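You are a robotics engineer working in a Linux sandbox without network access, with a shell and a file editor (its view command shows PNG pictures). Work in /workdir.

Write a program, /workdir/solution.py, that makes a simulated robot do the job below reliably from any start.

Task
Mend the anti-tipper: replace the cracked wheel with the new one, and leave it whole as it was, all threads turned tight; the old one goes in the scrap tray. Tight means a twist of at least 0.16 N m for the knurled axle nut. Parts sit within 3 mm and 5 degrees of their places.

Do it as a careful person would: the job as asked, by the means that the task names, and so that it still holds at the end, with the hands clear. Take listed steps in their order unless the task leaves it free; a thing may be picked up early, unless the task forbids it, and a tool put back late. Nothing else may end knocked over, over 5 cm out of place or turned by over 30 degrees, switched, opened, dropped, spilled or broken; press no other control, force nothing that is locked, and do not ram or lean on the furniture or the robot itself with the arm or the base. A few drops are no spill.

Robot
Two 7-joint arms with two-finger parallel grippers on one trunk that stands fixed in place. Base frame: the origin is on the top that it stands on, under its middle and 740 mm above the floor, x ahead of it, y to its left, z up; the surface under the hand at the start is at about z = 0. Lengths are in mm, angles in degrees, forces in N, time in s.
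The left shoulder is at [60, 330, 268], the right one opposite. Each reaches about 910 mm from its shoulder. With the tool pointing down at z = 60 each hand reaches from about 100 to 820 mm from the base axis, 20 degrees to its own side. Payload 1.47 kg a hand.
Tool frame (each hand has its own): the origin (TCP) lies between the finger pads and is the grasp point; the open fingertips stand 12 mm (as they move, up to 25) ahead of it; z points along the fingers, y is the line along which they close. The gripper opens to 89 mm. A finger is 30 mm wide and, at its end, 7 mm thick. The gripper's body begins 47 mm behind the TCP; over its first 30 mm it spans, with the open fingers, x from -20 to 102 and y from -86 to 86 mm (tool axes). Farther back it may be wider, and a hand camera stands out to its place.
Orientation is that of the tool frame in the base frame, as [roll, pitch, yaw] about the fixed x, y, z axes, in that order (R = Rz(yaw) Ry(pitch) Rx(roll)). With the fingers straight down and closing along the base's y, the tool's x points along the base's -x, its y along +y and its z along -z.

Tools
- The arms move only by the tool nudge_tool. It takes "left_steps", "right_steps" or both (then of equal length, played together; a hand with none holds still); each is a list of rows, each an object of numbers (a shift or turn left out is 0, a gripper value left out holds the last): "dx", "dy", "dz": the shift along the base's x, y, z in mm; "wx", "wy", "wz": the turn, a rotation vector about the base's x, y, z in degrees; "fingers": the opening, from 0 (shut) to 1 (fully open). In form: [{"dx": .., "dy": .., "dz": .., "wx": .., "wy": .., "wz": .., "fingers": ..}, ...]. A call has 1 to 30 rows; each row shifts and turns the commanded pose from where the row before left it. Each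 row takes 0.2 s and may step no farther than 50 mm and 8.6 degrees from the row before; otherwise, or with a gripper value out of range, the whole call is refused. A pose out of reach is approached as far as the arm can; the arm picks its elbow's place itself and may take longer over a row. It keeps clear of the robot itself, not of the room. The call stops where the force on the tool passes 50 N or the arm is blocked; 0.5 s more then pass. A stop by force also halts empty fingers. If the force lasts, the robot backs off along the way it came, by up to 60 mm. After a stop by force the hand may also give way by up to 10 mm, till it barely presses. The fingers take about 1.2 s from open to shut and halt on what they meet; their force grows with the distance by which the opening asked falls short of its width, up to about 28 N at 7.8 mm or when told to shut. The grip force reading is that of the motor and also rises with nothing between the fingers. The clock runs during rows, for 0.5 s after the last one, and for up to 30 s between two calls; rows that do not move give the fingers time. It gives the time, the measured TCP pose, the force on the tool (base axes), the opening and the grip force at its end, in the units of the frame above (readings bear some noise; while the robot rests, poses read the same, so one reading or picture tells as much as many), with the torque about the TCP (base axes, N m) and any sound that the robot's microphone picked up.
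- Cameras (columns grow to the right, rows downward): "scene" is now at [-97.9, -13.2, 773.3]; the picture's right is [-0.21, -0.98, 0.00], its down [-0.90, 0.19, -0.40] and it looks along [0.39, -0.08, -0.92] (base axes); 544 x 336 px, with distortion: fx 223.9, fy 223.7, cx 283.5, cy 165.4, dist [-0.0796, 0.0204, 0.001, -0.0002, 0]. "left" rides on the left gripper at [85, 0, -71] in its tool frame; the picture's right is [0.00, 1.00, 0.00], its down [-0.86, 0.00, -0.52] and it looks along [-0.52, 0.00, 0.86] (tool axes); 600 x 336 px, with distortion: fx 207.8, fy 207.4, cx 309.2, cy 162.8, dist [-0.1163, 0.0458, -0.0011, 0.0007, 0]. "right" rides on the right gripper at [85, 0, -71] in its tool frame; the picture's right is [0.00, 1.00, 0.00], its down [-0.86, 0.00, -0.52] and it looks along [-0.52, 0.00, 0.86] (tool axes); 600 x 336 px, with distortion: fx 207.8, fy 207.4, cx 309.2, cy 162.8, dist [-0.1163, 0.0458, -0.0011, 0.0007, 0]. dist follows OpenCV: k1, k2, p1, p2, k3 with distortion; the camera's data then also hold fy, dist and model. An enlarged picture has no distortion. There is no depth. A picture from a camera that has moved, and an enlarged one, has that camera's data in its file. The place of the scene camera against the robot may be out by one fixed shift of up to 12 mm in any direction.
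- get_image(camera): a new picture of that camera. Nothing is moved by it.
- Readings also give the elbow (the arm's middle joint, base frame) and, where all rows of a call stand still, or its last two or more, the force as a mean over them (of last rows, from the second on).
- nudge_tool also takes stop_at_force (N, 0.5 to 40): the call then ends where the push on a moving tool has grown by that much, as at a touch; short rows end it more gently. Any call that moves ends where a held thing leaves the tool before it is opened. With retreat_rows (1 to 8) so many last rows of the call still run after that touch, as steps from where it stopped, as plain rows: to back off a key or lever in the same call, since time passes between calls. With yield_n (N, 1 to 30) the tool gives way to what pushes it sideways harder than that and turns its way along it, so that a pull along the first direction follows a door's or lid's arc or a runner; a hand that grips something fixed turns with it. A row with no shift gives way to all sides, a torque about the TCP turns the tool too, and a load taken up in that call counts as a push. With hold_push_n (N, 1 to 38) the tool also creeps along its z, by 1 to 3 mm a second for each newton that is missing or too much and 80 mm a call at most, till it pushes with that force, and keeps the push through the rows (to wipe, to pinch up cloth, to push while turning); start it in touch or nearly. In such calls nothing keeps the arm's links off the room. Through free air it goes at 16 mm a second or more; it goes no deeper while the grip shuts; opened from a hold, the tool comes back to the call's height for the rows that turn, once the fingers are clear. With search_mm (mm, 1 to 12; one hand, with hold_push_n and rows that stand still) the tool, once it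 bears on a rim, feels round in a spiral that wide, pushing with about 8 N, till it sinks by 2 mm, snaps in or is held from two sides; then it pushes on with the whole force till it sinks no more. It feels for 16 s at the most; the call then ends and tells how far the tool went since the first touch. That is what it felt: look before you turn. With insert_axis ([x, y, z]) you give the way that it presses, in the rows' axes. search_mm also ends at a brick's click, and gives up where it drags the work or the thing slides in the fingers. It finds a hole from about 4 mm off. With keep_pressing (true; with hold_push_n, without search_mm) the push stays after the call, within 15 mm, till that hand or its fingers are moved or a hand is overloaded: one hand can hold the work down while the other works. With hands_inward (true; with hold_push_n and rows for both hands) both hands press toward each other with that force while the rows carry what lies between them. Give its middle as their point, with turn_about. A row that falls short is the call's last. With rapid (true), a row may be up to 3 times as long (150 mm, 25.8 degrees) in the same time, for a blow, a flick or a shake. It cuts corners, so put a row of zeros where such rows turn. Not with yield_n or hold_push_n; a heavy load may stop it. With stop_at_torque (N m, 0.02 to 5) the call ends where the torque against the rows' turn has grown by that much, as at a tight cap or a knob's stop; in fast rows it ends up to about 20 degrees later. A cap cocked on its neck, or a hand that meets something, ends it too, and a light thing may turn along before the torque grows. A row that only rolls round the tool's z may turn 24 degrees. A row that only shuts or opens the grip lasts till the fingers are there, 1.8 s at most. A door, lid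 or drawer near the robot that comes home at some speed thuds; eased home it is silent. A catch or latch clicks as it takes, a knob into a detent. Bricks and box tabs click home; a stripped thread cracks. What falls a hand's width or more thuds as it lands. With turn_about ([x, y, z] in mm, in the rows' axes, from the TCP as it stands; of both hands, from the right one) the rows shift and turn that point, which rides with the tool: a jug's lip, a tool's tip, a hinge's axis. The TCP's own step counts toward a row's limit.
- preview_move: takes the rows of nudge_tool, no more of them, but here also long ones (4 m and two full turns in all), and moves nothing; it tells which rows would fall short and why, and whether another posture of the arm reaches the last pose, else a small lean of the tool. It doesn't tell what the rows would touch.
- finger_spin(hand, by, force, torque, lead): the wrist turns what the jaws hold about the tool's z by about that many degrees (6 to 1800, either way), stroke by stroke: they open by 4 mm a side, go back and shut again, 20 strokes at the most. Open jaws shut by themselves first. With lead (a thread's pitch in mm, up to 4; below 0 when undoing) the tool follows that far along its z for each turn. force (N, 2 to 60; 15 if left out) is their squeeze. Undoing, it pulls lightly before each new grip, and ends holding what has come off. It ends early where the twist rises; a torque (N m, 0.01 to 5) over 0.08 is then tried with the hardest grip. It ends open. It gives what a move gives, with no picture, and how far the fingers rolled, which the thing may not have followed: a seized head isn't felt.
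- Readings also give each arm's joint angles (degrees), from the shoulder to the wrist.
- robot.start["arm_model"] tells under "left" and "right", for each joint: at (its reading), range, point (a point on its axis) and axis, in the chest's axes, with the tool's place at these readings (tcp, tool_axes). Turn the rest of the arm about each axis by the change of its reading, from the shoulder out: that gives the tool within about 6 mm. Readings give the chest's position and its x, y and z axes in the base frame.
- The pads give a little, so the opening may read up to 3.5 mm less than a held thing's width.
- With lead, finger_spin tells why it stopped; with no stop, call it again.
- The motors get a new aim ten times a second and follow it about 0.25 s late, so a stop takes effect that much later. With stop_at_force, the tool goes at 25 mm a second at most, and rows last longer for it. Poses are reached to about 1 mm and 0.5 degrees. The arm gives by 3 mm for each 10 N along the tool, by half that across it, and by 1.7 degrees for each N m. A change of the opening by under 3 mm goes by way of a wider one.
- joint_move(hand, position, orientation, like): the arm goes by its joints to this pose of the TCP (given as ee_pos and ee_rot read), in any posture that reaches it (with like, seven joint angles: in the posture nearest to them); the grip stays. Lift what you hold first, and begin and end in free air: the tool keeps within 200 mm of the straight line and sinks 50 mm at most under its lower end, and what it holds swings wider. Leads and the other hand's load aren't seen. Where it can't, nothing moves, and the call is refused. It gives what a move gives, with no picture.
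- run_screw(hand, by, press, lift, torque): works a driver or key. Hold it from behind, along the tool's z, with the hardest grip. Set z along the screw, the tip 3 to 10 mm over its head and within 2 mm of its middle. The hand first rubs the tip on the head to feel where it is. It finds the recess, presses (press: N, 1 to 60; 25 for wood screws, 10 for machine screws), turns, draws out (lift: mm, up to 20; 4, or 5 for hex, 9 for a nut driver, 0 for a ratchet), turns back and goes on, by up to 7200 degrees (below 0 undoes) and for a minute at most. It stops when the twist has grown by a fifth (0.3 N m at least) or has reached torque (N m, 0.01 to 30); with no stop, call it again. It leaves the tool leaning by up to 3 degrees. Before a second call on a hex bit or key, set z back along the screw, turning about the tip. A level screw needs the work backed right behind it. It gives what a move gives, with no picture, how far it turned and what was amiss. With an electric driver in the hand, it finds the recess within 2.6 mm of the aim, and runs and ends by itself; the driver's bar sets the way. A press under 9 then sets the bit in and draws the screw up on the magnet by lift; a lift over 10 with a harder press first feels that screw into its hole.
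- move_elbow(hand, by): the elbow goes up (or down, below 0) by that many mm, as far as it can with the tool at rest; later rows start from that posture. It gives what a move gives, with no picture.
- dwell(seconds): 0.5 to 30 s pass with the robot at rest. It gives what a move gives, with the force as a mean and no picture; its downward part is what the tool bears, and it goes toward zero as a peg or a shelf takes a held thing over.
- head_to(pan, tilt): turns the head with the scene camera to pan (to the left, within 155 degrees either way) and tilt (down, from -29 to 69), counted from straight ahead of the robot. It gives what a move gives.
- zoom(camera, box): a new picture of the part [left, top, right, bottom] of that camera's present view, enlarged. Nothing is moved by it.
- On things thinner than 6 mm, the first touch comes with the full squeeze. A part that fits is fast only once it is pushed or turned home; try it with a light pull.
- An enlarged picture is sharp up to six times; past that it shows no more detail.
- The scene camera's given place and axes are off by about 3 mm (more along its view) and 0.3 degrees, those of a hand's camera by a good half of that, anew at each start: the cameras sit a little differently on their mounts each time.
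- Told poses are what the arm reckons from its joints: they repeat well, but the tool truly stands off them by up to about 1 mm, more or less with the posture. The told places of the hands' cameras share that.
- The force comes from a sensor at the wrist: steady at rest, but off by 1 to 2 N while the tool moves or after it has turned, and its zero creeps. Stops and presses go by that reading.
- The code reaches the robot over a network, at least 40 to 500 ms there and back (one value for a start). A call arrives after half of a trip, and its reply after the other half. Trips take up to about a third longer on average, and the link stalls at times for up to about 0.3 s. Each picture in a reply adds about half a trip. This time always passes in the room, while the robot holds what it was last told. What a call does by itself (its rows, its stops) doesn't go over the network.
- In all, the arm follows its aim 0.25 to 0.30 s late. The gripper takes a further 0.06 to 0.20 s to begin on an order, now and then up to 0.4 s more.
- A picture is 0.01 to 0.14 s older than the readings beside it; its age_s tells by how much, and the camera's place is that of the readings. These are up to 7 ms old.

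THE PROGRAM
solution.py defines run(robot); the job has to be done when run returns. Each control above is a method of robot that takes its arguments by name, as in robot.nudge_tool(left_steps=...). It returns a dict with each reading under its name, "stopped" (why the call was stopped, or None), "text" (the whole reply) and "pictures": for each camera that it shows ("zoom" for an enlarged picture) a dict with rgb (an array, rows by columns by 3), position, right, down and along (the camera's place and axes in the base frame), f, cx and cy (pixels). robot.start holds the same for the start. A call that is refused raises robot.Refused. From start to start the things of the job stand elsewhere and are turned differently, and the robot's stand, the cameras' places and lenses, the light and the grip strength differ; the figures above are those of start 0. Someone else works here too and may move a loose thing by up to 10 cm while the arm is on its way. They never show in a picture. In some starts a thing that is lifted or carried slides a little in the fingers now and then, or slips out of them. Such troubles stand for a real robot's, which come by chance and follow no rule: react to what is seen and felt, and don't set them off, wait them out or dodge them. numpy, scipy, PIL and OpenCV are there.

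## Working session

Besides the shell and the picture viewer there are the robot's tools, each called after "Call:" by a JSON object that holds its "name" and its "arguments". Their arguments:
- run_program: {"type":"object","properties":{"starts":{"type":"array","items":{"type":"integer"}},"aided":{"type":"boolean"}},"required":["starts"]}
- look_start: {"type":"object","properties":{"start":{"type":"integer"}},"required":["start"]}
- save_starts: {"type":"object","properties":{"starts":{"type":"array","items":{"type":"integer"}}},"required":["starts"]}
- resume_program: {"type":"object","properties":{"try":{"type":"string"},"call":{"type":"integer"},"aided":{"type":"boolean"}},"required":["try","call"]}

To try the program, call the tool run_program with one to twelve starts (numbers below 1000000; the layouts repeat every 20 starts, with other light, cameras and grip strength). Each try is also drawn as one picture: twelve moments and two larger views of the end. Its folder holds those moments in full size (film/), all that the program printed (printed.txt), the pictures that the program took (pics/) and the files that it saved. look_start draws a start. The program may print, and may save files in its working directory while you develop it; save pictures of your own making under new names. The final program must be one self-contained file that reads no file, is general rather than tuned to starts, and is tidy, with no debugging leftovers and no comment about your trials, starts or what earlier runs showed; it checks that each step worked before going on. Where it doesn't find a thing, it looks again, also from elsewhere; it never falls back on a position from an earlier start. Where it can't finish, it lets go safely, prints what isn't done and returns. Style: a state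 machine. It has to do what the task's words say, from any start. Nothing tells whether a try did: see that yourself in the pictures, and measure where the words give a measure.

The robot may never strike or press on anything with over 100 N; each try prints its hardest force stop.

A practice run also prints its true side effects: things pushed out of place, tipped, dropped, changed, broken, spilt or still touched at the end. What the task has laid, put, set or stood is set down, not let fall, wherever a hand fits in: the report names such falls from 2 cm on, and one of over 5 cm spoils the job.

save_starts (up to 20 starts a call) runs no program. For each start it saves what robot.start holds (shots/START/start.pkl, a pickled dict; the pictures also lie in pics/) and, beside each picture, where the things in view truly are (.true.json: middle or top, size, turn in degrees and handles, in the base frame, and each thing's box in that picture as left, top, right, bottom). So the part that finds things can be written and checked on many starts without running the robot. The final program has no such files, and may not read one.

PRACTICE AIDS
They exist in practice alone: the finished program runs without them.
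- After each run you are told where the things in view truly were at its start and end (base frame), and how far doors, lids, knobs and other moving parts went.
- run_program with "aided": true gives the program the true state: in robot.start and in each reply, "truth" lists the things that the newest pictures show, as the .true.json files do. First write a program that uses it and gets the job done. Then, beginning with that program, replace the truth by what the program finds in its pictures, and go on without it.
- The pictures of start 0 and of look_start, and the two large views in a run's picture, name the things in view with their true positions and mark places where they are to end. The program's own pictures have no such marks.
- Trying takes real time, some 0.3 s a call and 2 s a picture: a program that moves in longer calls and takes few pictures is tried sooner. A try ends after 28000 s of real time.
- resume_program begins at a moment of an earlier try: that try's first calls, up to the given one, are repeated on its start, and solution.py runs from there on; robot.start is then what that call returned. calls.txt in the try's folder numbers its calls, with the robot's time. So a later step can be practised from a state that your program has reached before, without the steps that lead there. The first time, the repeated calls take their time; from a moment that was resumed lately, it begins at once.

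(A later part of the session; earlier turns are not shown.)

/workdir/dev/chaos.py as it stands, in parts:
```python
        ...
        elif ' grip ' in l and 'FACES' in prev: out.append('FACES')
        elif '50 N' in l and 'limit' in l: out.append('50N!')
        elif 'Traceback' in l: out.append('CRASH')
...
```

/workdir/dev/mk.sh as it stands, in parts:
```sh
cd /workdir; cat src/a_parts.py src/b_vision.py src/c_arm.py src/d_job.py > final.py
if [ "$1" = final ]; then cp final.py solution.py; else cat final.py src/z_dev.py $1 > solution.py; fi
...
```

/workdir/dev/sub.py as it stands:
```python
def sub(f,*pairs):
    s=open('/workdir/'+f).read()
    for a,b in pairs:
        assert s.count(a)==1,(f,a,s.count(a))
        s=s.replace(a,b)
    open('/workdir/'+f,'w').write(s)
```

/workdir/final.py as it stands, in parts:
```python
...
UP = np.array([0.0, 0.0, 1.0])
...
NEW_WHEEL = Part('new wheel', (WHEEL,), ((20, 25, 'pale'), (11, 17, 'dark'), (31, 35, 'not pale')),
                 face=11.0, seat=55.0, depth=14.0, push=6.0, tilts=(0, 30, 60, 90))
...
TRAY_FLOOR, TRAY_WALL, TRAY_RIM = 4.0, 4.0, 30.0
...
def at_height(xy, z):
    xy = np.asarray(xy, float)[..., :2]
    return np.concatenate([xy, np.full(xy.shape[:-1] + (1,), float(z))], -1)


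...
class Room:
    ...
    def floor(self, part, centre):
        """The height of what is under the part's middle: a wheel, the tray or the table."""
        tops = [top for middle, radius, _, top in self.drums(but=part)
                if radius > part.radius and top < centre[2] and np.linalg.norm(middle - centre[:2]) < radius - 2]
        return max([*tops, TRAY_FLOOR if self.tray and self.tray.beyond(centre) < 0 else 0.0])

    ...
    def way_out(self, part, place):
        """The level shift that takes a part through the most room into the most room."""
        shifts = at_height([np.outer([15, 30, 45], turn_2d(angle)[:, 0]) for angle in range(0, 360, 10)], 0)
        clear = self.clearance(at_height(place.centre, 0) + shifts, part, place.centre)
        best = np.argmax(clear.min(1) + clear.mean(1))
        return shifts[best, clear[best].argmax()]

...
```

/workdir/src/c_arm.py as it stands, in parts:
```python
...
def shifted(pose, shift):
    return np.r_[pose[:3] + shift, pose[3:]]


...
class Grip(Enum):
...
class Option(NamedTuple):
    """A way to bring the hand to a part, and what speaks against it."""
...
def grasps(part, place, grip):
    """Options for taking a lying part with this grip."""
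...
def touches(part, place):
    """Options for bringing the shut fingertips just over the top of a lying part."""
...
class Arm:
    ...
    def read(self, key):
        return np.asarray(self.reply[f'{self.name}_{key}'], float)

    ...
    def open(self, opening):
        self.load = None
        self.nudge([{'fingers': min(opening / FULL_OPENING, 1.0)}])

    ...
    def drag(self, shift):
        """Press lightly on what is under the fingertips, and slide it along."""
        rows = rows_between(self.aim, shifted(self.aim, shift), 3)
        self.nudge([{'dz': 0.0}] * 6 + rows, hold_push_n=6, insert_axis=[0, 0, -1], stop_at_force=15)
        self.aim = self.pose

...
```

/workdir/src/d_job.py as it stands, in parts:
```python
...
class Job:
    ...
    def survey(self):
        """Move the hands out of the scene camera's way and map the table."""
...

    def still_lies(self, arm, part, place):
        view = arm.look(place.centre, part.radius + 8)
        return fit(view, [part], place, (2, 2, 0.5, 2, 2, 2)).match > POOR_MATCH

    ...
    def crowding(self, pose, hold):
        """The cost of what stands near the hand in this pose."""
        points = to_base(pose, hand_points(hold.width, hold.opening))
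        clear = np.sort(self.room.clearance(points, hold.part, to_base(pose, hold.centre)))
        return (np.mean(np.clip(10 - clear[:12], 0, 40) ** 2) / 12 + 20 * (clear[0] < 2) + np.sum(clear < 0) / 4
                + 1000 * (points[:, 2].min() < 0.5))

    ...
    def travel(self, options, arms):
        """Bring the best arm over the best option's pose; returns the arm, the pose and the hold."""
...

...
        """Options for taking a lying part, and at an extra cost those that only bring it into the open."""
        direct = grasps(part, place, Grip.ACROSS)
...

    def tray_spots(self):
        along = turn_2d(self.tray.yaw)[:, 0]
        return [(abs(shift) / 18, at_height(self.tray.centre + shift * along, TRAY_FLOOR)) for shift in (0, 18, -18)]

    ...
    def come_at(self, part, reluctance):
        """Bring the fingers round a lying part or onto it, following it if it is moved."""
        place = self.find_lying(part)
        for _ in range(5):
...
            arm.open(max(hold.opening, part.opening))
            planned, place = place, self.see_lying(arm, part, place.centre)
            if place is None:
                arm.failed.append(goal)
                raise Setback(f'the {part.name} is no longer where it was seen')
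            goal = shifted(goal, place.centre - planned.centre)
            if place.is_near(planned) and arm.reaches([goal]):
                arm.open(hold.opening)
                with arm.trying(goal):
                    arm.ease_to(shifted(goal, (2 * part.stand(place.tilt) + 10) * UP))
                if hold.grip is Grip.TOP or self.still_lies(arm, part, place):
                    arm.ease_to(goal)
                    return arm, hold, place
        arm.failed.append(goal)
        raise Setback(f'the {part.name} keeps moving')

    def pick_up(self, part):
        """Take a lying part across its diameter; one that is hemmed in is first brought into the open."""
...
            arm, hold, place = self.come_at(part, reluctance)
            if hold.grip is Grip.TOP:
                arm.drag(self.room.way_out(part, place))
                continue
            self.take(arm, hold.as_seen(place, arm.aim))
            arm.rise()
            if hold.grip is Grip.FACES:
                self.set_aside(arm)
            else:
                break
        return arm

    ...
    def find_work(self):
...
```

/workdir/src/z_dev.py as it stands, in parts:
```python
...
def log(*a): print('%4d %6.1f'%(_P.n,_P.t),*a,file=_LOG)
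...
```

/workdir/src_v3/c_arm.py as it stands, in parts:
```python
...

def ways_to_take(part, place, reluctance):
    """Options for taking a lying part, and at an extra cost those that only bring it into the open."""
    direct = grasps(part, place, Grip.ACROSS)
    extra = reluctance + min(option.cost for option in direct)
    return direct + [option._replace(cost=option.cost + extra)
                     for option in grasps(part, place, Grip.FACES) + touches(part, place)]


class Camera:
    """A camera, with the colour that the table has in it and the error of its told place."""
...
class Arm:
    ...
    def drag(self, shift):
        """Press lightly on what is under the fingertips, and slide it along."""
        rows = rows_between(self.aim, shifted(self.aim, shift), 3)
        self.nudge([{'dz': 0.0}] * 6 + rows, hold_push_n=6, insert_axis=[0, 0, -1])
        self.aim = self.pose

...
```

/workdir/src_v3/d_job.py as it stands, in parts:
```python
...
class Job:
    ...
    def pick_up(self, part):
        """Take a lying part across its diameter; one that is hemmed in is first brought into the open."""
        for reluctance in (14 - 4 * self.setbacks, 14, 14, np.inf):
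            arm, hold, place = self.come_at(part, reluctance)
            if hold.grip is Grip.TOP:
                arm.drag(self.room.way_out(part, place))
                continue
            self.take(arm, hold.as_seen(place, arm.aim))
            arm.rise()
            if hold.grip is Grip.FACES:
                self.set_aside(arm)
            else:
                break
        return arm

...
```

```bash
cd /workdir && grep -n "ways_to_take" -r src/ && python3 - <<'E'
import sys; sys.path.insert(0,'dev')
from sub import sub
sub('src/c_arm.py',
('''def ways_to_take(part, place, reluctance):
    """Options for taking a lying part, and at an extra cost those that only bring it into the open."""
    direct = grasps(part, place, Grip.ACROSS)
    extra = reluctance + min(option.cost for option in direct)
    return direct + [option._replace(cost=option.cost + extra)
                     for option in grasps(part, place, Grip.FACES) + touches(part, place)]


''',''),
("hold_push_n=6, insert_axis=[0, 0, -1])\n        self.aim","hold_push_n=6, insert_axis=[0, 0, -1], stop_at_force=15)\n        self.aim"))
sub('src/d_job.py',
('''    def tray_spots(self):''','''    def ways_to_take(self, part, place, reluctance):
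        """Options for taking a lying part, and at an extra cost those that only bring it into the open."""
        direct = grasps(part, place, Grip.ACROSS)
        shift = self.room.way_out(part, place) - 5 * UP
        drags = [Option(cost + self.crowding(shifted(pose, shift), hold), pose, hold)
                 for cost, pose, hold in touches(part, place)]
        drags_tray = place.tilt == 0 and self.room.floor(part, place.centre) == TRAY_FLOOR
        extra = reluctance + 30 * drags_tray + min(option.cost for option in direct)
        return direct + [Option(cost + extra, *rest) for cost, *rest in drags + grasps(part, place, Grip.FACES)]

    def tray_spots(self):'''),
('''            flat_in_tray = place.tilt == 0 and self.room.floor(part, place.centre) == TRAY_FLOOR
            arm, goal, hold = self.travel(ways_to_take(part, place, reluctance + 30 * flat_in_tray), self.arms)
''','''            arm, goal, hold = self.travel(self.ways_to_take(part, place, reluctance), self.arms)
'''),
("for reluctance in (14 - 4 * self.setbacks, 14, 14, np.inf):","for reluctance in (30 - 10 * self.setbacks, 30, 30, np.inf):"))
E
cat > dev/p7.py <<'E'

# probe: a guarded drag
def main(job):
    job.find_work()
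    for k in range(2):
        arm,hold,place=job.come_at(NEW_WHEEL,-100)
        sh=job.room.way_out(NEW_WHEEL,place) if k==0 else at_height(job.axle-place.centre[:2],0)*0.6
        log('before',place.centre,hold.grip,sh)
        arm.drag(sh); log(arm.reply['text'][:400].replace('\n',' | '),arm.read('ft_force'))
    job.survey()
E
sh dev/mk.sh dev/p7.py
```

```text
src/d_job.py:248:            arm, goal, hold = self.travel(ways_to_take(part, place, reluctance + 30 * flat_in_tray), self.arms)
src/c_arm.py:160:def ways_to_take(part, place, reluctance):
1391 final.py
```

Call:
{"name": "run_program", "arguments": {"starts": [17,18], "aided": true}}

```text
start 17: the program ran to its end; ended at 140 s after 81 calls; force stops 0; side effects: none; picture: runs/036_start17/film.png
truly, at the start (base frame, mm): new wheel middle [331.0, -54.0, 11.0], turned 78.0 degrees; knurled axle nut middle [200.0, -50.0, 74.0], turned -90.0 degrees; axle cap middle [200.0, -50.0, 89.0], turned -90.0 degrees; cracked wheel middle [200.0, -50.0, 55.0], turned -90.0 degrees; scrap tray top [105.0, 166.0, 4.0], turned -82.0 degrees; wheel leaflet middle [494.0, -90.0, 133.0], turned -94.0 degrees; masking tape middle [490.0, -390.0, 13.0], turned -90.0 degrees; marker pen middle [385.0, -440.0, 9.0], turned -82.0 degrees; tape measure middle [620.0, -380.0, 33.0], turned -70.0 degrees; nail brush middle [380.0, -590.0, 17.0], turned -100.0 degrees; spring clamp middle [502.0, -559.0, 12.0], turned -85.0 degrees; angle bracket middle [385.0, 270.0, 30.0], turned -65.0 degrees; safety goggles middle [490.0, 280.0, 37.0], turned -96.0 degrees; scrap tray middle [105.0, 166.0, 15.0], turned -82.0 degrees
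truly, at the end (base frame, mm): new wheel middle [281.0, -42.0, 11.0], turned 76.0 degrees; knurled axle nut middle [200.0, -50.0, 74.0], turned -90.0 degrees; axle cap middle [200.0, -50.0, 89.0], turned -90.0 degrees; cracked wheel middle [200.0, -50.0, 55.0], turned -90.0 degrees; scrap tray top [105.0, 166.0, 4.0], turned -82.0 degrees; sanding block middle [380.0, 420.0, 15.0], turned -78.0 degrees; glue bottle middle [480.0, 450.0, 88.0], turned -80.0 degrees; angle bracket middle [385.0, 270.0, 30.0], turned -65.0 degrees; safety goggles middle [490.0, 280.0, 37.0], turned -96.0 degrees; marker pen middle [385.0, -440.0, 9.0], turned -82.0 degrees; masking tape middle [490.0, -390.0, 13.0], turned -90.0 degrees; nail brush middle [380.0, -590.0, 17.0], turned -100.0 degrees; wheel leaflet middle [494.0, -90.0, 133.0], turned -94.0 degrees; scrap tray middle [105.0, 166.0, 15.0], turned -82.0 degrees; spring clamp middle [502.0, -559.0, 12.0], turned -85.0 degrees; duct tape middle [600.0, 430.0, 24.0], turned -90.0 degrees

start 18: the program ran to its end; ended at 131 s after 75 calls; force stops 0; side effects: none; picture: runs/036_start18/film.png
truly, at the start (base frame, mm): new wheel middle [130.0, 14.0, 11.0], turned 82.0 degrees; knurled axle nut middle [250.0, -50.0, 74.0], turned -90.0 degrees; axle cap middle [250.0, -50.0, 89.0], turned -90.0 degrees; cracked wheel middle [250.0, -50.0, 55.0], turned -90.0 degrees; scrap tray top [274.0, 160.0, 4.0], turned -80.0 degrees; wheel leaflet middle [498.0, -66.0, 133.0], turned -82.0 degrees; scrap tray middle [274.0, 160.0, 15.0], turned -80.0 degrees; angle bracket middle [435.0, 270.0, 30.0], turned -65.0 degrees; safety goggles middle [540.0, 280.0, 37.0], turned -96.0 degrees
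truly, at the end (base frame, mm): new wheel middle [136.0, 16.0, 11.0], turned 82.0 degrees; knurled axle nut middle [250.0, -50.0, 74.0], turned -90.0 degrees; axle cap middle [250.0, -50.0, 89.0], turned -90.0 degrees; cracked wheel middle [250.0, -50.0, 55.0], turned -90.0 degrees; scrap tray top [274.0, 160.0, 4.0], turned -80.0 degrees; scrap tray middle [274.0, 160.0, 15.0], turned -80.0 degrees; wheel leaflet middle [498.0, -66.0, 133.0], turned -82.0 degrees; marker pen middle [435.0, -440.0, 9.0], turned -82.0 degrees; angle bracket middle [435.0, 270.0, 30.0], turned -65.0 degrees; masking tape middle [540.0, -390.0, 13.0], turned -90.0 degrees; nail brush middle [430.0, -590.0, 17.0], turned -100.0 degrees
CRASH Refused('the rows must be a list of 1 to 30 entries')
```

```bash
cd /workdir && grep -A3 "before" runs/036_*/log.txt | cut -c1-520
```

```text
runs/036_start17/log.txt:  52   75.8 before [331.3 -54.4  11.2] Grip.TOP [-39.   22.5   0. ]
runs/036_start17/log.txt-  53   80.6    drag [-39.   22.5   0. ] [291.8 -32.2  45.2  -0.1   0.1 164.8]
runs/036_start17/log.txt-  53   80.6 time: 80.6 | left_ee_pos: [299.7, 360.1, 349.3] | left_ee_rot: [-179.9, -0.1, 0.2] | left_ft_force: [-0.5, 0.5, 0.2] | left_wrist_torque: [-0.08, -0.07, 0.01] | left_opening: 88.7 | left_gripper_force: 0.0 | left_joint angles: [16.2, -48.2, -13.5, 134.3, -10.2, 93.0, 6.7] | left_elbow: [-113.9, 392.9, 501.0] | right_ee_pos: [291.8, -32.2, 45.2] | right_ee_rot: [179.9, 0.1, 164.8] | right_ft_force: [0.1, -0.8, 4.2] | righ [ 0.1 -0.8  4.2]
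runs/036_start17/log.txt-  59   90.9    survey tray (array([108., 166.]), 99) ([105.0, 166.0], -82.0) ('new whee', [320.0, -43.0], (2, 0))
--
runs/036_start17/log.txt:  74  122.2 before [317.9 -43.2  11.1] Grip.TOP [-70.8  -4.1   0. ]
runs/036_start17/log.txt-  75  128.8    drag [-70.8  -4.1   0. ] [248.1 -47.9  45.5  -0.4   0.5 164.9]
runs/036_start17/log.txt-  75  128.8 time: 128.8 | left_ee_pos: [299.7, 360.1, 349.3] | left_ee_rot: [-179.9, -0.1, 0.2] | left_ft_force: [-0.3, 0.6, -0.1] | left_wrist_torque: [-0.1, -0.04, 0.01] | left_opening: 88.7 | left_gripper_force: 0.1 | left_joint angles: [16.1, -48.2, -13.5, 134.3, -10.2, 93.0, 6.7] | left_elbow: [-113.9, 392.9, 501.0] | right_ee_pos: [248.1, -47.9, 45.5] | right_ee_rot: [179.6, 0.5, 164.9] | right_ft_force: [4.2, -0.6, 7.3] | rig [ 4.2 -0.6  7.3]
runs/036_start17/log.txt-  81  139.3    survey tray (array([108., 166.]), 99) ([105.0, 166.0], -82.0) ('new whee', [284.0, -42.0], (3, 0))
--
runs/036_start18/log.txt:  52   84.7 before [129.   14.4  11.2] Grip.TOP [39.  22.5  0. ]
runs/036_start18/log.txt-  53   88.2 nudge_tool left {'hold_push_n': 6, 'stop_at_force': 15} [147.3, 24.5, 46.1] [-179.8, 0.0, 14.9] op 0.0 ['stopped in row 15 (left hand): TOUCH']
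runs/036_start18/log.txt-  53   88.2    drag [39.  22.5  0. ] [147.3  24.5  46.1   0.2   0.   14.9]
runs/036_start18/log.txt-  53   88.2 time: 88.2 | left_ee_pos: [147.3, 24.5, 46.1] | left_ee_rot: [-179.8, 0.0, 14.9] | left_ft_force: [0.6, 0.2, 1.0] | left_wrist_torque: [0.04, -0.02, 0.0] | left_opening: 0.0 | left_gripper_force: 18.2 | left_joint angles: [33.8, -8.2, 42.6, 159.5, 12.2, 27.3, 80.2] | left_elbow: [36.9, 302.9, 563.8] | right_ee_pos: [299.2, -359.4, 349.1] | right_ee_rot: [-180.0, 0.0, 0.1] | right_ft_force: [-0.5, 0.0, 0.3] | right_wrist_ [0.6 0.2 1. ]
--
runs/036_start18/log.txt:  74  130.2 before [134.8  16.5  11.1] Grip.TOP [ 68.7 -39.9   0. ]
runs/036_start18/log.txt-  75  130.2 Traceback (most recent call last):
runs/036_start18/log.txt-  File "solution.py", line 1478, in run
runs/036_start18/log.txt-    try: main(Job(_P))
```

```bash
cd /workdir && python3 - <<'E'
import sys; sys.path.insert(0,'dev')
from sub import sub
sub('src/c_arm.py',("insert_axis=[0, 0, -1], stop_at_force=15)","insert_axis=[0, 0, -1], stop_at_force=25)"),("[{'dz': 0.0}] * 6 + rows","[{'dz': 0.0}] * 10 + rows"))
sub('src/d_job.py',("    def still_lies(self, arm, part, place):\n",'    def still_lies(self, arm, part, place):\n        """Whether the part shows in this place between the open fingers."""\n'))
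sub('dev/p6.py',("SALT=0","SALT=1"))
sub('dev/chaos.py',("elif '50 N' in l and 'limit' in l","elif 'passed its limit' in l"))
E
sh dev/mk.sh dev/p6.py && python3 dev/dry.py 2>&1 | tail -8
```

```text
1392 final.py
undefined: set()
The nut is tight: 0.30 N m.
The anti-tipper is mended.
Wed Dec 23 16:25:58 2026    /tmp/prof

         15993171 function calls (15987277 primitive calls) in 71.558 seconds
```

Call:
{"name": "run_program", "arguments": {"starts": [20,21,22,23,26,27,28,30,32,34,35,39], "aided": true}}

```text
start 20: the program ran to its end; ended at 1803 s after 982 calls; force stops 0; side effects: none; picture: runs/037_start20/film.png
truly, at the start (base frame, mm): new wheel middle [271.0, -8.0, 11.0], turned 129.0 degrees; knurled axle nut middle [250.0, -100.0, 74.0], turned -90.0 degrees; axle cap middle [250.0, -100.0, 89.0], turned -90.0 degrees; cracked wheel middle [250.0, -100.0, 55.0], turned -90.0 degrees; scrap tray top [233.0, 183.0, 4.0], turned -69.0 degrees; wheel leaflet middle [518.0, -142.0, 133.0], turned -82.0 degrees; marker pen middle [435.0, -490.0, 9.0], turned -82.0 degrees; scrap tray middle [233.0, 183.0, 15.0], turned -69.0 degrees; masking tape middle [540.0, -440.0, 13.0], turned -90.0 degrees; angle bracket middle [435.0, 220.0, 30.0], turned -65.0 degrees; safety goggles middle [540.0, 230.0, 37.0], turned -96.0 degrees
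truly, at the end (base frame, mm): new wheel middle [250.0, -100.0, 55.0], turned 168.0 degrees; knurled axle nut middle [250.0, -100.0, 74.0], turned -28.0 degrees; cracked wheel middle [237.0, 185.0, 15.0], turned -84.0 degrees; scrap tray top [237.0, 184.0, 4.0], turned -71.0 degrees; sanding block middle [430.0, 370.0, 15.0], turned -78.0 degrees; glue bottle middle [530.0, 400.0, 88.0], turned -80.0 degrees; angle bracket middle [435.0, 220.0, 30.0], turned -65.0 degrees; scrap tray middle [237.0, 184.0, 15.0], turned -71.0 degrees; marker pen middle [435.0, -490.0, 9.0], turned -82.0 degrees; safety goggles middle [540.0, 230.0, 37.0], turned -96.0 degrees; wheel leaflet middle [518.0, -142.0, 133.0], turned -82.0 degrees; masking tape middle [540.0, -440.0, 13.0], turned -90.0 degrees
The nut is tight: 0.31 N m.
Not done: put on the cap; check the finished work

start 21: the program ran to its end; ended at 1133 s after 521 calls; force stops 0; side effects: none; picture: runs/037_start21/film.png
truly, at the start (base frame, mm): new wheel middle [76.0, -117.0, 11.0], turned 59.0 degrees; knurled axle nut middle [200.0, -100.0, 74.0], turned -90.0 degrees; axle cap middle [200.0, -100.0, 89.0], turned -90.0 degrees; cracked wheel middle [200.0, -100.0, 55.0], turned -90.0 degrees; scrap tray top [163.0, 34.0, 4.0], turned -8.0 degrees; marker pen middle [385.0, -490.0, 9.0], turned -82.0 degrees; wheel leaflet middle [506.0, -122.0, 133.0], turned -78.0 degrees; masking tape middle [490.0, -440.0, 13.0], turned -90.0 degrees; nail brush middle [380.0, -640.0, 17.0], turned -100.0 degrees; spring clamp middle [502.0, -609.0, 12.0], turned -85.0 degrees; tape measure middle [620.0, -430.0, 33.0], turned -70.0 degrees; oil can middle [600.0, -610.0, 93.0], turned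 -75.0 degrees; safety goggles middle [490.0, 230.0, 37.0], turned -96.0 degrees; scrap tray middle [163.0, 34.0, 15.0], turned -8.0 degrees; angle bracket middle [385.0, 220.0, 30.0], turned -65.0 degrees
truly, at the end (base frame, mm): new wheel middle [200.0, -100.0, 55.0], turned -15.0 degrees; knurled axle nut middle [200.0, -100.0, 74.0], turned 79.0 degrees; axle cap middle [232.0, -80.0, 9.0], turned 147.0 degrees; cracked wheel middle [162.0, 36.0, 15.0], turned -91.0 degrees; scrap tray top [163.0, 34.0, 4.0], turned -8.0 degrees; glue bottle middle [480.0, 400.0, 88.0], turned -80.0 degrees; sanding block middle [380.0, 370.0, 15.0], turned -78.0 degrees; angle bracket middle [385.0, 220.0, 30.0], turned -65.0 degrees; safety goggles middle [490.0, 230.0, 37.0], turned -96.0 degrees; marker pen middle [385.0, -490.0, 9.0], turned -82.0 degrees; masking tape middle [490.0, -440.0, 13.0], turned -90.0 degrees; wheel leaflet middle [506.0, -122.0, 133.0], turned -78.0 degrees; nail brush middle [380.0, -640.0, 17.0], turned -100.0 degrees; duct tape middle [600.0, 380.0, 24.0], turned -90.0 degrees
The nut is tight: 0.35 N m.
Not done: put on the cap; check the finished work

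start 22: the program ran to its end; ended at 1180 s after 560 calls; force stops 0; side effects: none; picture: runs/037_start22/film.png
truly, at the start (base frame, mm): new wheel middle [237.0, -29.0, 11.0], turned -54.0 degrees; knurled axle nut middle [250.0, -100.0, 74.0], turned -90.0 degrees; axle cap middle [250.0, -100.0, 89.0], turned -90.0 degrees; cracked wheel middle [250.0, -100.0, 55.0], turned -90.0 degrees; scrap tray top [147.0, 138.0, 4.0], turned -65.0 degrees; wheel leaflet middle [529.0, -95.0, 133.0], turned -94.0 degrees; angle bracket middle [435.0, 220.0, 30.0], turned -65.0 degrees; safety goggles middle [540.0, 230.0, 37.0], turned -96.0 degrees; scrap tray middle [147.0, 138.0, 15.0], turned -65.0 degrees; sanding block middle [430.0, 370.0, 15.0], turned -78.0 degrees; glue bottle middle [530.0, 400.0, 88.0], turned -80.0 degrees
truly, at the end (base frame, mm): new wheel middle [250.0, -100.0, 55.0], turned 53.0 degrees; knurled axle nut middle [250.0, -100.0, 74.0], turned -57.0 degrees; axle cap middle [251.0, -100.0, 89.0], turned 75.0 degrees; cracked wheel middle [147.0, 141.0, 15.0], turned -59.0 degrees; scrap tray top [146.0, 140.0, 4.0], turned -65.0 degrees; sanding block middle [430.0, 370.0, 15.0], turned -78.0 degrees; glue bottle middle [530.0, 400.0, 88.0], turned -80.0 degrees; angle bracket middle [435.0, 220.0, 30.0], turned -65.0 degrees; marker pen middle [435.0, -490.0, 9.0], turned -82.0 degrees; safety goggles middle [540.0, 230.0, 37.0], turned -96.0 degrees; masking tape middle [540.0, -440.0, 13.0], turned -90.0 degrees; scrap tray middle [146.0, 140.0, 15.0], turned -65.0 degrees; wheel leaflet middle [529.0, -95.0, 133.0], turned -94.0 degrees
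The nut is tight: 0.34 N m.
The anti-tipper is mended.

start 23: the program ran to its end; ended at 2023 s after 998 calls; force stops 0; side effects: none; picture: runs/037_start23/film.png
truly, at the start (base frame, mm): new wheel middle [128.0, -51.0, 11.0], turned 126.0 degrees; knurled axle nut middle [250.0, -100.0, 74.0], turned -90.0 degrees; axle cap middle [250.0, -100.0, 89.0], turned -90.0 degrees; cracked wheel middle [250.0, -100.0, 55.0], turned -90.0 degrees; scrap tray top [294.0, 137.0, 4.0], turned -95.0 degrees; wheel leaflet middle [494.0, -125.0, 133.0], turned -91.0 degrees; scrap tray middle [294.0, 137.0, 15.0], turned -95.0 degrees; angle bracket middle [435.0, 220.0, 30.0], turned -65.0 degrees; safety goggles middle [540.0, 230.0, 37.0], turned -96.0 degrees; marker pen middle [435.0, -490.0, 9.0], turned -82.0 degrees; masking tape middle [540.0, -440.0, 13.0], turned -90.0 degrees; sanding block middle [430.0, 370.0, 15.0], turned -78.0 degrees; box of wood screws middle [665.0, 220.0, 26.0], turned -85.0 degrees; tape measure middle [670.0, -430.0, 33.0], turned -70.0 degrees
truly, at the end (base frame, mm): new wheel middle [250.0, -100.0, 55.0], turned -44.0 degrees; knurled axle nut middle [250.0, -100.0, 74.0], turned 90.0 degrees; axle cap middle [389.0, 95.0, 9.0], turned 115.0 degrees; cracked wheel middle [298.0, 179.0, 15.0], turned -70.0 degrees; scrap tray top [304.0, 179.0, 4.0], turned -94.0 degrees; sanding block middle [430.0, 370.0, 15.0], turned -78.0 degrees; glue bottle middle [530.0, 400.0, 88.0], turned -80.0 degrees; angle bracket middle [435.0, 220.0, 30.0], turned -65.0 degrees; scrap tray middle [304.0, 179.0, 15.0], turned -94.0 degrees; marker pen middle [435.0, -490.0, 9.0], turned -82.0 degrees; safety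 goggles middle [540.0, 230.0, 37.0], turned -96.0 degrees; wheel leaflet middle [494.0, -125.0, 133.0], turned -91.0 degrees; masking tape middle [540.0, -440.0, 13.0], turned -90.0 degrees
The nut is tight: 0.39 N m.
Not done: put on the cap; check the finished work

start 26: the program ran to its end; ended at 1281 s after 617 calls; force stops 0; side effects: none; picture: runs/037_start26/film.png
truly, at the start (base frame, mm): new wheel middle [158.0, 3.0, 11.0], turned -43.0 degrees; knurled axle nut middle [250.0, -50.0, 74.0], turned -90.0 degrees; axle cap middle [250.0, -50.0, 89.0], turned -90.0 degrees; cracked wheel middle [250.0, -50.0, 55.0], turned -90.0 degrees; scrap tray top [276.0, 232.0, 4.0], turned -78.0 degrees; wheel leaflet middle [482.0, -70.0, 133.0], turned -88.0 degrees; scrap tray middle [276.0, 232.0, 15.0], turned -78.0 degrees; angle bracket middle [435.0, 270.0, 30.0], turned -65.0 degrees; safety goggles middle [540.0, 280.0, 37.0], turned -96.0 degrees; sanding block middle [430.0, 420.0, 15.0], turned -78.0 degrees; marker pen middle [435.0, -440.0, 9.0], turned -82.0 degrees; masking tape middle [540.0, -390.0, 13.0], turned -90.0 degrees; glue bottle middle [530.0, 450.0, 88.0], turned -80.0 degrees
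truly, at the end (base frame, mm): new wheel middle [250.0, -50.0, 55.0], turned 104.0 degrees; knurled axle nut middle [250.0, -50.0, 74.0], turned 72.0 degrees; axle cap middle [250.0, -50.0, 89.0], turned -137.0 degrees; cracked wheel middle [276.0, 233.0, 15.0], turned -107.0 degrees; scrap tray top [276.0, 232.0, 4.0], turned -78.0 degrees; sanding block middle [430.0, 420.0, 15.0], turned -78.0 degrees; scrap tray middle [276.0, 232.0, 15.0], turned -78.0 degrees; angle bracket middle [435.0, 270.0, 30.0], turned -65.0 degrees; marker pen middle [435.0, -440.0, 9.0], turned -82.0 degrees; glue bottle middle [530.0, 450.0, 88.0], turned -80.0 degrees; safety goggles middle [540.0, 280.0, 37.0], turned -96.0 degrees; masking tape middle [540.0, -390.0, 13.0], turned -90.0 degrees; nail brush middle [430.0, -590.0, 17.0], turned -100.0 degrees; wheel leaflet middle [482.0, -70.0, 133.0], turned -88.0 degrees
The nut is tight: 0.32 N m.
The anti-tipper is mended.

start 27: the program ran to its end; ended at 1401 s after 672 calls; force stops 0; side effects: none; picture: runs/037_start27/film.png
truly, at the start (base frame, mm): new wheel middle [298.0, -177.0, 11.0], turned -142.0 degrees; knurled axle nut middle [200.0, -100.0, 74.0], turned -90.0 degrees; axle cap middle [200.0, -100.0, 89.0], turned -90.0 degrees; cracked wheel middle [200.0, -100.0, 55.0], turned -90.0 degrees; scrap tray top [169.0, 59.0, 4.0], turned -73.0 degrees; wheel leaflet middle [480.0, -140.0, 133.0], turned -92.0 degrees; marker pen middle [385.0, -490.0, 9.0], turned -82.0 degrees; nail brush middle [380.0, -640.0, 17.0], turned -100.0 degrees; masking tape middle [490.0, -440.0, 13.0], turned -90.0 degrees; spring clamp middle [502.0, -609.0, 12.0], turned -85.0 degrees; oil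 can middle [600.0, -609.0, 93.0], turned -75.0 degrees; safety goggles middle [490.0, 230.0, 37.0], turned -96.0 degrees; tape measure middle [620.0, -430.0, 33.0], turned -70.0 degrees; angle bracket middle [385.0, 220.0, 30.0], turned -65.0 degrees; box of wood screws middle [615.0, 220.0, 26.0], turned -85.0 degrees
truly, at the end (base frame, mm): new wheel middle [200.0, -100.0, 55.0], turned -171.0 degrees; knurled axle nut middle [200.0, -100.0, 74.0], turned 36.0 degrees; axle cap middle [200.0, -100.0, 89.0], turned 121.0 degrees; cracked wheel middle [170.0, 59.0, 15.0], turned -112.0 degrees; scrap tray top [169.0, 59.0, 4.0], turned -73.0 degrees; glue bottle middle [480.0, 400.0, 88.0], turned -80.0 degrees; sanding block middle [380.0, 370.0, 15.0], turned -78.0 degrees; angle bracket middle [385.0, 220.0, 30.0], turned -65.0 degrees; safety goggles middle [490.0, 230.0, 37.0], turned -96.0 degrees; marker pen middle [385.0, -490.0, 9.0], turned -82.0 degrees; wheel leaflet middle [481.0, -140.0, 133.0], turned -91.0 degrees; masking tape middle [490.0, -440.0, 13.0], turned -90.0 degrees; nail brush middle [380.0, -640.0, 17.0], turned -100.0 degrees; duct tape middle [600.0, 380.0, 24.0], turned -90.0 degrees
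The nut is tight: 0.34 N m.
The anti-tipper is mended.

start 28: the program ran to its end; ended at 1276 s after 553 calls; force stops 0; side effects: none; picture: runs/037_start28/film.png
truly, at the start (base frame, mm): new wheel middle [180.0, -31.0, 11.0], turned -61.0 degrees; knurled axle nut middle [250.0, 0.0, 74.0], turned -90.0 degrees; axle cap middle [250.0, 0.0, 89.0], turned -90.0 degrees; cracked wheel middle [250.0, 0.0, 55.0], turned -90.0 degrees; scrap tray top [272.0, 276.0, 4.0], turned -79.0 degrees; safety goggles middle [540.0, 330.0, 37.0], turned -96.0 degrees; angle bracket middle [435.0, 320.0, 30.0], turned -65.0 degrees; scrap tray middle [272.0, 276.0, 15.0], turned -79.0 degrees; wheel leaflet middle [583.0, -51.0, 133.0], turned -94.0 degrees; sanding block middle [430.0, 470.0, 15.0], turned -78.0 degrees; glue bottle middle [530.0, 500.0, 88.0], turned -80.0 degrees; box of wood screws middle [665.0, 320.0, 26.0], turned -85.0 degrees
truly, at the end (base frame, mm): new wheel middle [250.0, 0.0, 55.0], turned -37.0 degrees; knurled axle nut middle [250.0, 0.0, 74.0], turned 87.0 degrees; axle cap middle [250.0, 0.0, 89.0], turned 36.0 degrees; cracked wheel middle [272.0, 279.0, 15.0], turned 85.0 degrees; scrap tray top [272.0, 276.0, 4.0], turned -79.0 degrees; scrap tray middle [272.0, 276.0, 15.0], turned -79.0 degrees; angle bracket middle [435.0, 320.0, 30.0], turned -65.0 degrees; marker pen middle [435.0, -390.0, 9.0], turned -82.0 degrees; sanding block middle [430.0, 470.0, 15.0], turned -78.0 degrees; safety goggles middle [540.0, 330.0, 37.0], turned -96.0 degrees; glue bottle middle [530.0, 500.0, 88.0], turned -80.0 degrees; nail brush middle [430.0, -540.0, 17.0], turned -100.0 degrees; masking tape middle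 [540.0, -340.0, 13.0], turned -90.0 degrees; spring clamp middle [552.0, -509.0, 12.0], turned -85.0 degrees
The nut is tight: 0.37 N m.
The anti-tipper is mended.

start 30: the program ran to its end; ended at 1307 s after 620 calls; force stops 0; side effects: none; picture: runs/037_start30/film.png
truly, at the start (base frame, mm): new wheel middle [119.0, 0.0, 11.0], turned 27.0 degrees; knurled axle nut middle [150.0, -100.0, 74.0], turned -90.0 degrees; axle cap middle [150.0, -100.0, 89.0], turned -90.0 degrees; cracked wheel middle [150.0, -100.0, 55.0], turned -90.0 degrees; scrap tray top [85.0, 162.0, 4.0], turned -109.0 degrees; wheel leaflet middle [436.0, -152.0, 133.0], turned -87.0 degrees; masking tape middle [440.0, -440.0, 13.0], turned -90.0 degrees; tape measure middle [570.0, -430.0, 33.0], turned -70.0 degrees; marker pen middle [335.0, -490.0, 9.0], turned -82.0 degrees; spring clamp middle [452.0, -609.0, 12.0], turned -85.0 degrees; oil can middle [550.0, -609.0, 93.0], turned -75.0 degrees; nail brush middle [330.0, -640.0, 17.0], turned -100.0 degrees; safety goggles middle [440.0, 230.0, 37.0], turned -96.0 degrees; box of wood screws middle [565.0, 220.0, 26.0], turned -85.0 degrees; angle bracket middle [335.0, 220.0, 30.0], turned -65.0 degrees
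truly, at the end (base frame, mm): new wheel middle [150.0, -100.0, 55.0], turned 90.0 degrees; knurled axle nut middle [150.0, -100.0, 74.0], turned -3.0 degrees; axle cap middle [150.0, -100.0, 89.0], turned -135.0 degrees; cracked wheel middle [81.0, 145.0, 15.0], turned -53.0 degrees; scrap tray top [85.0, 162.0, 4.0], turned -109.0 degrees; glue bottle middle [430.0, 400.0, 88.0], turned -80.0 degrees; sanding block middle [330.0, 370.0, 15.0], turned -78.0 degrees; safety goggles middle [440.0, 230.0, 37.0], turned -96.0 degrees; angle bracket middle [335.0, 220.0, 30.0], turned -65.0 degrees; wheel leaflet middle [436.0, -152.0, 133.0], turned -87.0 degrees; marker pen middle [335.0, -490.0, 9.0], turned -82.0 degrees; masking tape middle [440.0, -440.0, 13.0], turned -90.0 degrees; duct tape middle [550.0, 380.0, 24.0], turned -90.0 degrees; tape measure middle [570.0, -430.0, 33.0], turned -70.0 degrees; nail brush middle [330.0, -640.0, 17.0], turned -100.0 degrees; spring clamp middle [452.0, -609.0, 12.0], turned -85.0 degrees
The nut is tight: 0.37 N m.
The anti-tipper is mended.

start 32: the program ran to its end; ended at 1290 s after 609 calls; force stops 0; side effects: none; picture: runs/037_start32/film.png
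truly, at the start (base frame, mm): new wheel middle [123.0, -52.0, 11.0], turned 104.0 degrees; knurled axle nut middle [200.0, 50.0, 74.0], turned -90.0 degrees; axle cap middle [200.0, 50.0, 89.0], turned -90.0 degrees; cracked wheel middle [200.0, 50.0, 55.0], turned -90.0 degrees; scrap tray top [239.0, 142.0, 4.0], turned 50.0 degrees; wheel leaflet middle [508.0, 26.0, 133.0], turned -96.0 degrees; scrap tray middle [239.0, 142.0, 15.0], turned 50.0 degrees; safety goggles middle [490.0, 380.0, 37.0], turned -96.0 degrees; angle bracket middle [385.0, 370.0, 30.0], turned -65.0 degrees; masking tape middle [490.0, -290.0, 13.0], turned -90.0 degrees; marker pen middle [385.0, -340.0, 9.0], turned -82.0 degrees; tape measure middle [620.0, -280.0, 33.0], turned -70.0 degrees
truly, at the end (base frame, mm): new wheel middle [200.0, 50.0, 55.0], turned -20.0 degrees; knurled axle nut middle [200.0, 50.0, 74.0], turned 93.0 degrees; axle cap middle [200.0, 50.0, 89.0], turned 130.0 degrees; cracked wheel middle [240.0, 139.0, 15.0], turned 90.0 degrees; scrap tray top [239.0, 142.0, 4.0], turned 49.0 degrees; angle bracket middle [385.0, 370.0, 30.0], turned -65.0 degrees; safety goggles middle [490.0, 380.0, 37.0], turned -96.0 degrees; marker pen middle [385.0, -340.0, 9.0], turned -82.0 degrees; nail brush middle [380.0, -490.0, 17.0], turned -100.0 degrees; sanding block middle [380.0, 520.0, 15.0], turned -78.0 degrees; glue bottle middle [480.0, 550.0, 88.0], turned -80.0 degrees; masking tape middle [490.0, -290.0, 13.0], turned -90.0 degrees; spring clamp middle [502.0, -459.0, 12.0], turned -85.0 degrees; scrap tray middle [239.0, 142.0, 15.0], turned 49.0 degrees; oil can middle [600.0, -459.0, 93.0], turned -75.0 degrees
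The nut is tight: 0.27 N m.
The anti-tipper is mended.

start 34: the program ran to its end; ended at 2573 s after 1292 calls; force stops 0; side effects: none; picture: runs/037_start34/film.png
truly, at the start (base frame, mm): new wheel middle [130.0, 10.0, 11.0], turned 149.0 degrees; knurled axle nut middle [150.0, -50.0, 74.0], turned -90.0 degrees; axle cap middle [150.0, -50.0, 89.0], turned -90.0 degrees; cracked wheel middle [150.0, -50.0, 55.0], turned -90.0 degrees; scrap tray top [69.0, 146.0, 4.0], turned -97.0 degrees; wheel leaflet middle [401.0, -72.0, 133.0], turned -90.0 degrees; masking tape middle [440.0, -390.0, 13.0], turned -90.0 degrees; marker pen middle [335.0, -440.0, 9.0], turned -82.0 degrees; safety goggles middle [440.0, 280.0, 37.0], turned -96.0 degrees; tape measure middle [570.0, -380.0, 33.0], turned -70.0 degrees; angle bracket middle [335.0, 270.0, 30.0], turned -65.0 degrees; box of wood screws middle [565.0, 270.0, 26.0], turned -85.0 degrees; spring clamp middle [452.0, -559.0, 12.0], turned -85.0 degrees; nail brush middle [330.0, -590.0, 17.0], turned -100.0 degrees
truly, at the end (base frame, mm): new wheel middle [150.0, -50.0, 55.0], turned -165.0 degrees; knurled axle nut middle [150.0, -50.0, 74.0], turned 165.0 degrees; axle cap middle [150.0, -50.0, 89.0], turned -117.0 degrees; cracked wheel middle [68.0, 144.0, 15.0], turned 155.0 degrees; scrap tray top [69.0, 146.0, 4.0], turned -97.0 degrees; glue bottle middle [430.0, 450.0, 88.0], turned -80.0 degrees; safety goggles middle [440.0, 280.0, 37.0], turned -96.0 degrees; sanding block middle [330.0, 420.0, 15.0], turned -78.0 degrees; angle bracket middle [335.0, 270.0, 30.0], turned -65.0 degrees; marker pen middle [335.0, -440.0, 9.0], turned -82.0 degrees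; masking tape middle [440.0, -390.0, 13.0], turned -90.0 degrees; wheel leaflet middle [414.0, -111.0, 133.0], turned -102.0 degrees; nail brush middle [330.0, -590.0, 17.0], turned -100.0 degrees; duct tape middle [550.0, 430.0, 24.0], turned -90.0 degrees; tape measure middle [570.0, -380.0, 33.0], turned -70.0 degrees; spring clamp middle [452.0, -559.0, 12.0], turned -85.0 degrees
The nut is tight: 0.38 N m.
The anti-tipper is mended.

start 35: the program ran to its end; ended at 2955 s after 1587 calls; force stops 0; side effects: aw nut on the floor; picture: runs/037_start35/film.png
truly, at the start (base frame, mm): new wheel middle [103.0, -30.0, 11.0], turned 160.0 degrees; knurled axle nut middle [150.0, -100.0, 74.0], turned -90.0 degrees; axle cap middle [150.0, -100.0, 89.0], turned -90.0 degrees; cracked wheel middle [150.0, -100.0, 55.0], turned -90.0 degrees; scrap tray top [93.0, 166.0, 4.0], turned -99.0 degrees; marker pen middle [335.0, -490.0, 9.0], turned -82.0 degrees; wheel leaflet middle [393.0, -125.0, 133.0], turned -92.0 degrees; masking tape middle [440.0, -440.0, 13.0], turned -90.0 degrees; nail brush middle [330.0, -640.0, 17.0], turned -100.0 degrees; spring clamp middle [452.0, -609.0, 12.0], turned -85.0 degrees; oil can middle [550.0, -610.0, 93.0], turned -75.0 degrees; tape measure middle [570.0, -430.0, 33.0], turned -70.0 degrees; safety goggles middle [440.0, 230.0, 37.0], turned -96.0 degrees; angle bracket middle [335.0, 220.0, 30.0], turned -65.0 degrees
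truly, at the end (base frame, mm): new wheel middle [150.0, -100.0, 55.0], turned -135.0 degrees; axle cap middle [193.0, -223.0, 9.0], turned -155.0 degrees; cracked wheel middle [91.0, 166.0, 15.0], turned 106.0 degrees; scrap tray top [93.0, 165.0, 4.0], turned -99.0 degrees; glue bottle middle [430.0, 400.0, 88.0], turned -80.0 degrees; sanding block middle [330.0, 370.0, 15.0], turned -78.0 degrees; safety goggles middle [440.0, 230.0, 37.0], turned -96.0 degrees; angle bracket middle [335.0, 220.0, 30.0], turned -65.0 degrees; wheel leaflet middle [393.0, -125.0, 133.0], turned -92.0 degrees; marker pen middle [335.0, -490.0, 9.0], turned -82.0 degrees; masking tape middle [440.0, -440.0, 13.0], turned -90.0 degrees; duct tape middle [550.0, 380.0, 24.0], turned -90.0 degrees; tape measure middle [570.0, -430.0, 33.0], turned -70.0 degrees; nail brush middle [330.0, -640.0, 17.0], turned -100.0 degrees; scrap tray middle [93.0, 165.0, 15.0], turned -99.0 degrees; spring clamp middle [452.0, -609.0, 12.0], turned -85.0 degrees
Not done: put on the nut; tighten the nut; put on the cap; check the finished work

start 39: the program ran to its end; ended at 2941 s after 3188 calls; force stops 0; side effects: none; picture: runs/037_start39/film.png
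truly, at the start (base frame, mm): new wheel middle [320.0, 184.0, 11.0], turned 44.0 degrees; knurled axle nut middle [250.0, 100.0, 74.0], turned -90.0 degrees; axle cap middle [250.0, 100.0, 89.0], turned -90.0 degrees; cracked wheel middle [250.0, 100.0, 55.0], turned -90.0 degrees; scrap tray top [140.0, 123.0, 4.0], turned -111.0 degrees; wheel leaflet middle [521.0, 97.0, 133.0], turned -90.0 degrees; safety goggles middle [540.0, 430.0, 37.0], turned -96.0 degrees; angle bracket middle [435.0, 420.0, 30.0], turned -65.0 degrees; glue bottle middle [530.0, 600.0, 88.0], turned -80.0 degrees; sanding block middle [430.0, 570.0, 15.0], turned -78.0 degrees; box of wood screws middle [665.0, 420.0, 26.0], turned -85.0 degrees
truly, at the end (base frame, mm): 
Not done: put on the nut; tighten the nut; put on the cap; check the finished work
```

```bash
cd /workdir && ls && wc -l src/*.py && python3 dev/chaos.py 037 2>&1 | tail -80
```

```text
dev
final.py
pics
runs
shots
solution.py
src
src_v1
src_v2
src_v3
start0
tab.py
   99 src/a_parts.py
  407 src/b_vision.py
  342 src/c_arm.py
  544 src/d_job.py
   89 src/z_dev.py
 1481 total
start20 
  54 DROP cap z149>57,-41,9],88 
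  106 DROP nut z139>267,-51,14],90 
  139 DROP cracked z128>250,-100,55],0 
  203 DROP new z121>271,-8,11],0 
  298 DROP nut z140>203,-76,7],0 
  437 DROP cap z101>-60,37,8],0 gone reach*2 DRAG gone*4
start21 
  53 DROP cap z140>224,-76,8],180 
  104 DROP nut z106>227,-53,7],0 
  134 DROP cracked z125>200,-100,55],0 
  193 DROP new z115>80,-123,11],0 held caught*2 held*5
start22 
  54 DROP cap z140>310,-116,8],0 
  126 DROP nut z101>310,-62,14],90 
  162 DROP cracked z139>220,49,11],180 
  237 DROP new z95>239,-30,11],0 
  314 DROP nut z92>364,-10,7],180 
  467 DROP cap z139>301,-91,9],86
start23 
  57 DROP cap z140>361,74,9],90 
  107 DROP nut z140>257,-27,7],180 
  142 DROP cracked z139>213,-6,29],90 
  220 DROP new z139>140,-47,11],180 
  301 DROP nut z140>378,-10,7],0 held DRAG held gone held*2 DRAG held DRAG*3 held DRAG*3 held
start26 
  54 DROP cap z140>275,41,9],88 
  104 DROP nut z139>180,-100,7],180 
  137 DROP cracked z101>250,-50,55],0 caught 
  201 DROP new z116>157,-28,11],180 
  429 DROP cap z125>261,130,9],88 DRAG
start27 
  56 DROP cap z95>277,-66,8],0 
  108 DROP nut z139>257,22,7],0 
  141 DROP cracked z128>200,-100,55],0 DRAG*2 
  265 DROP new z70>306,-234,11],0 DRAG 
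  368 DROP nut z80>374,-197,14],90 DRAG held DRAG 
  579 DROP cap z140>219,-54,9],123
start28 
  56 DROP cap z130>334,14,8],0 
  108 DROP nut z140>291,50,7],0 
  145 DROP cracked z139>250,43,11],180 caught*2 
  262 DROP new z139>80,33,11],0 
  337 DROP nut z110>296,53,7],0 
  460 DROP cap z96>336,143,9],90
start30 
  56 DROP cap z126>242,-104,8],0 
  107 DROP nut z140>106,-53,14],90 
  143 DROP cracked z144>179,92,11],0 
  225 DROP new z66>118,-1,11],0 
  378 DROP nut z153>223,-64,7],180 
  558 DROP cap z125>251,-124,8],0
start32 
  58 DROP cap z140>254,53,8],0 
  109 DROP nut z139>241,26,7],0 
  145 DROP cracked z139>232,126,15],0 
  237 DROP new z131>125,-52,11],0 DRAG*3 
  398 DROP nut z129>200,50,81],0 held DRAG 
  547 DROP cap z71>290,27,8],0
start34 
  52 DROP cap z140>150,-50,91],0 
  121 DROP nut z139>154,102,7],180 
  159 DROP cracked z139>203,40,11],0 
  276 DROP new z104>92,30,11],0 stuck 
  380 DROP nut z139>217,269,7],180 DRAG*3 reach unseen DRAG 
  1002 DROP cap z140>321,39,9],123 DRAG*3 missed DRAG*2
start35 
  54 DROP cap z145>193,-223,9],123 
  106 DROP nut z140>-171,-18,14],94 
  141 DROP cracked z139>183,42,11],0 
  231 DROP new z138>65,-96,29],90 DRAG stuck reach*2 held*4 reach*2 held*2 reach gone reach held reach*2 unseen
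start39 
  55 DROP cap z140>248,125,73],0 
  106 DROP nut z140>153,405,7],180 
  141 DROP cracked z139>250,100,55],0 
  207 DROP new z125>280,247,11],180 reach 
  367 DROP nut z104>129,462,7],180 reach*6 unseen reach*6 unseen reach*5 unseen DRAG reach*5 held unseen reach*8 unseen reach*6 unseen
```

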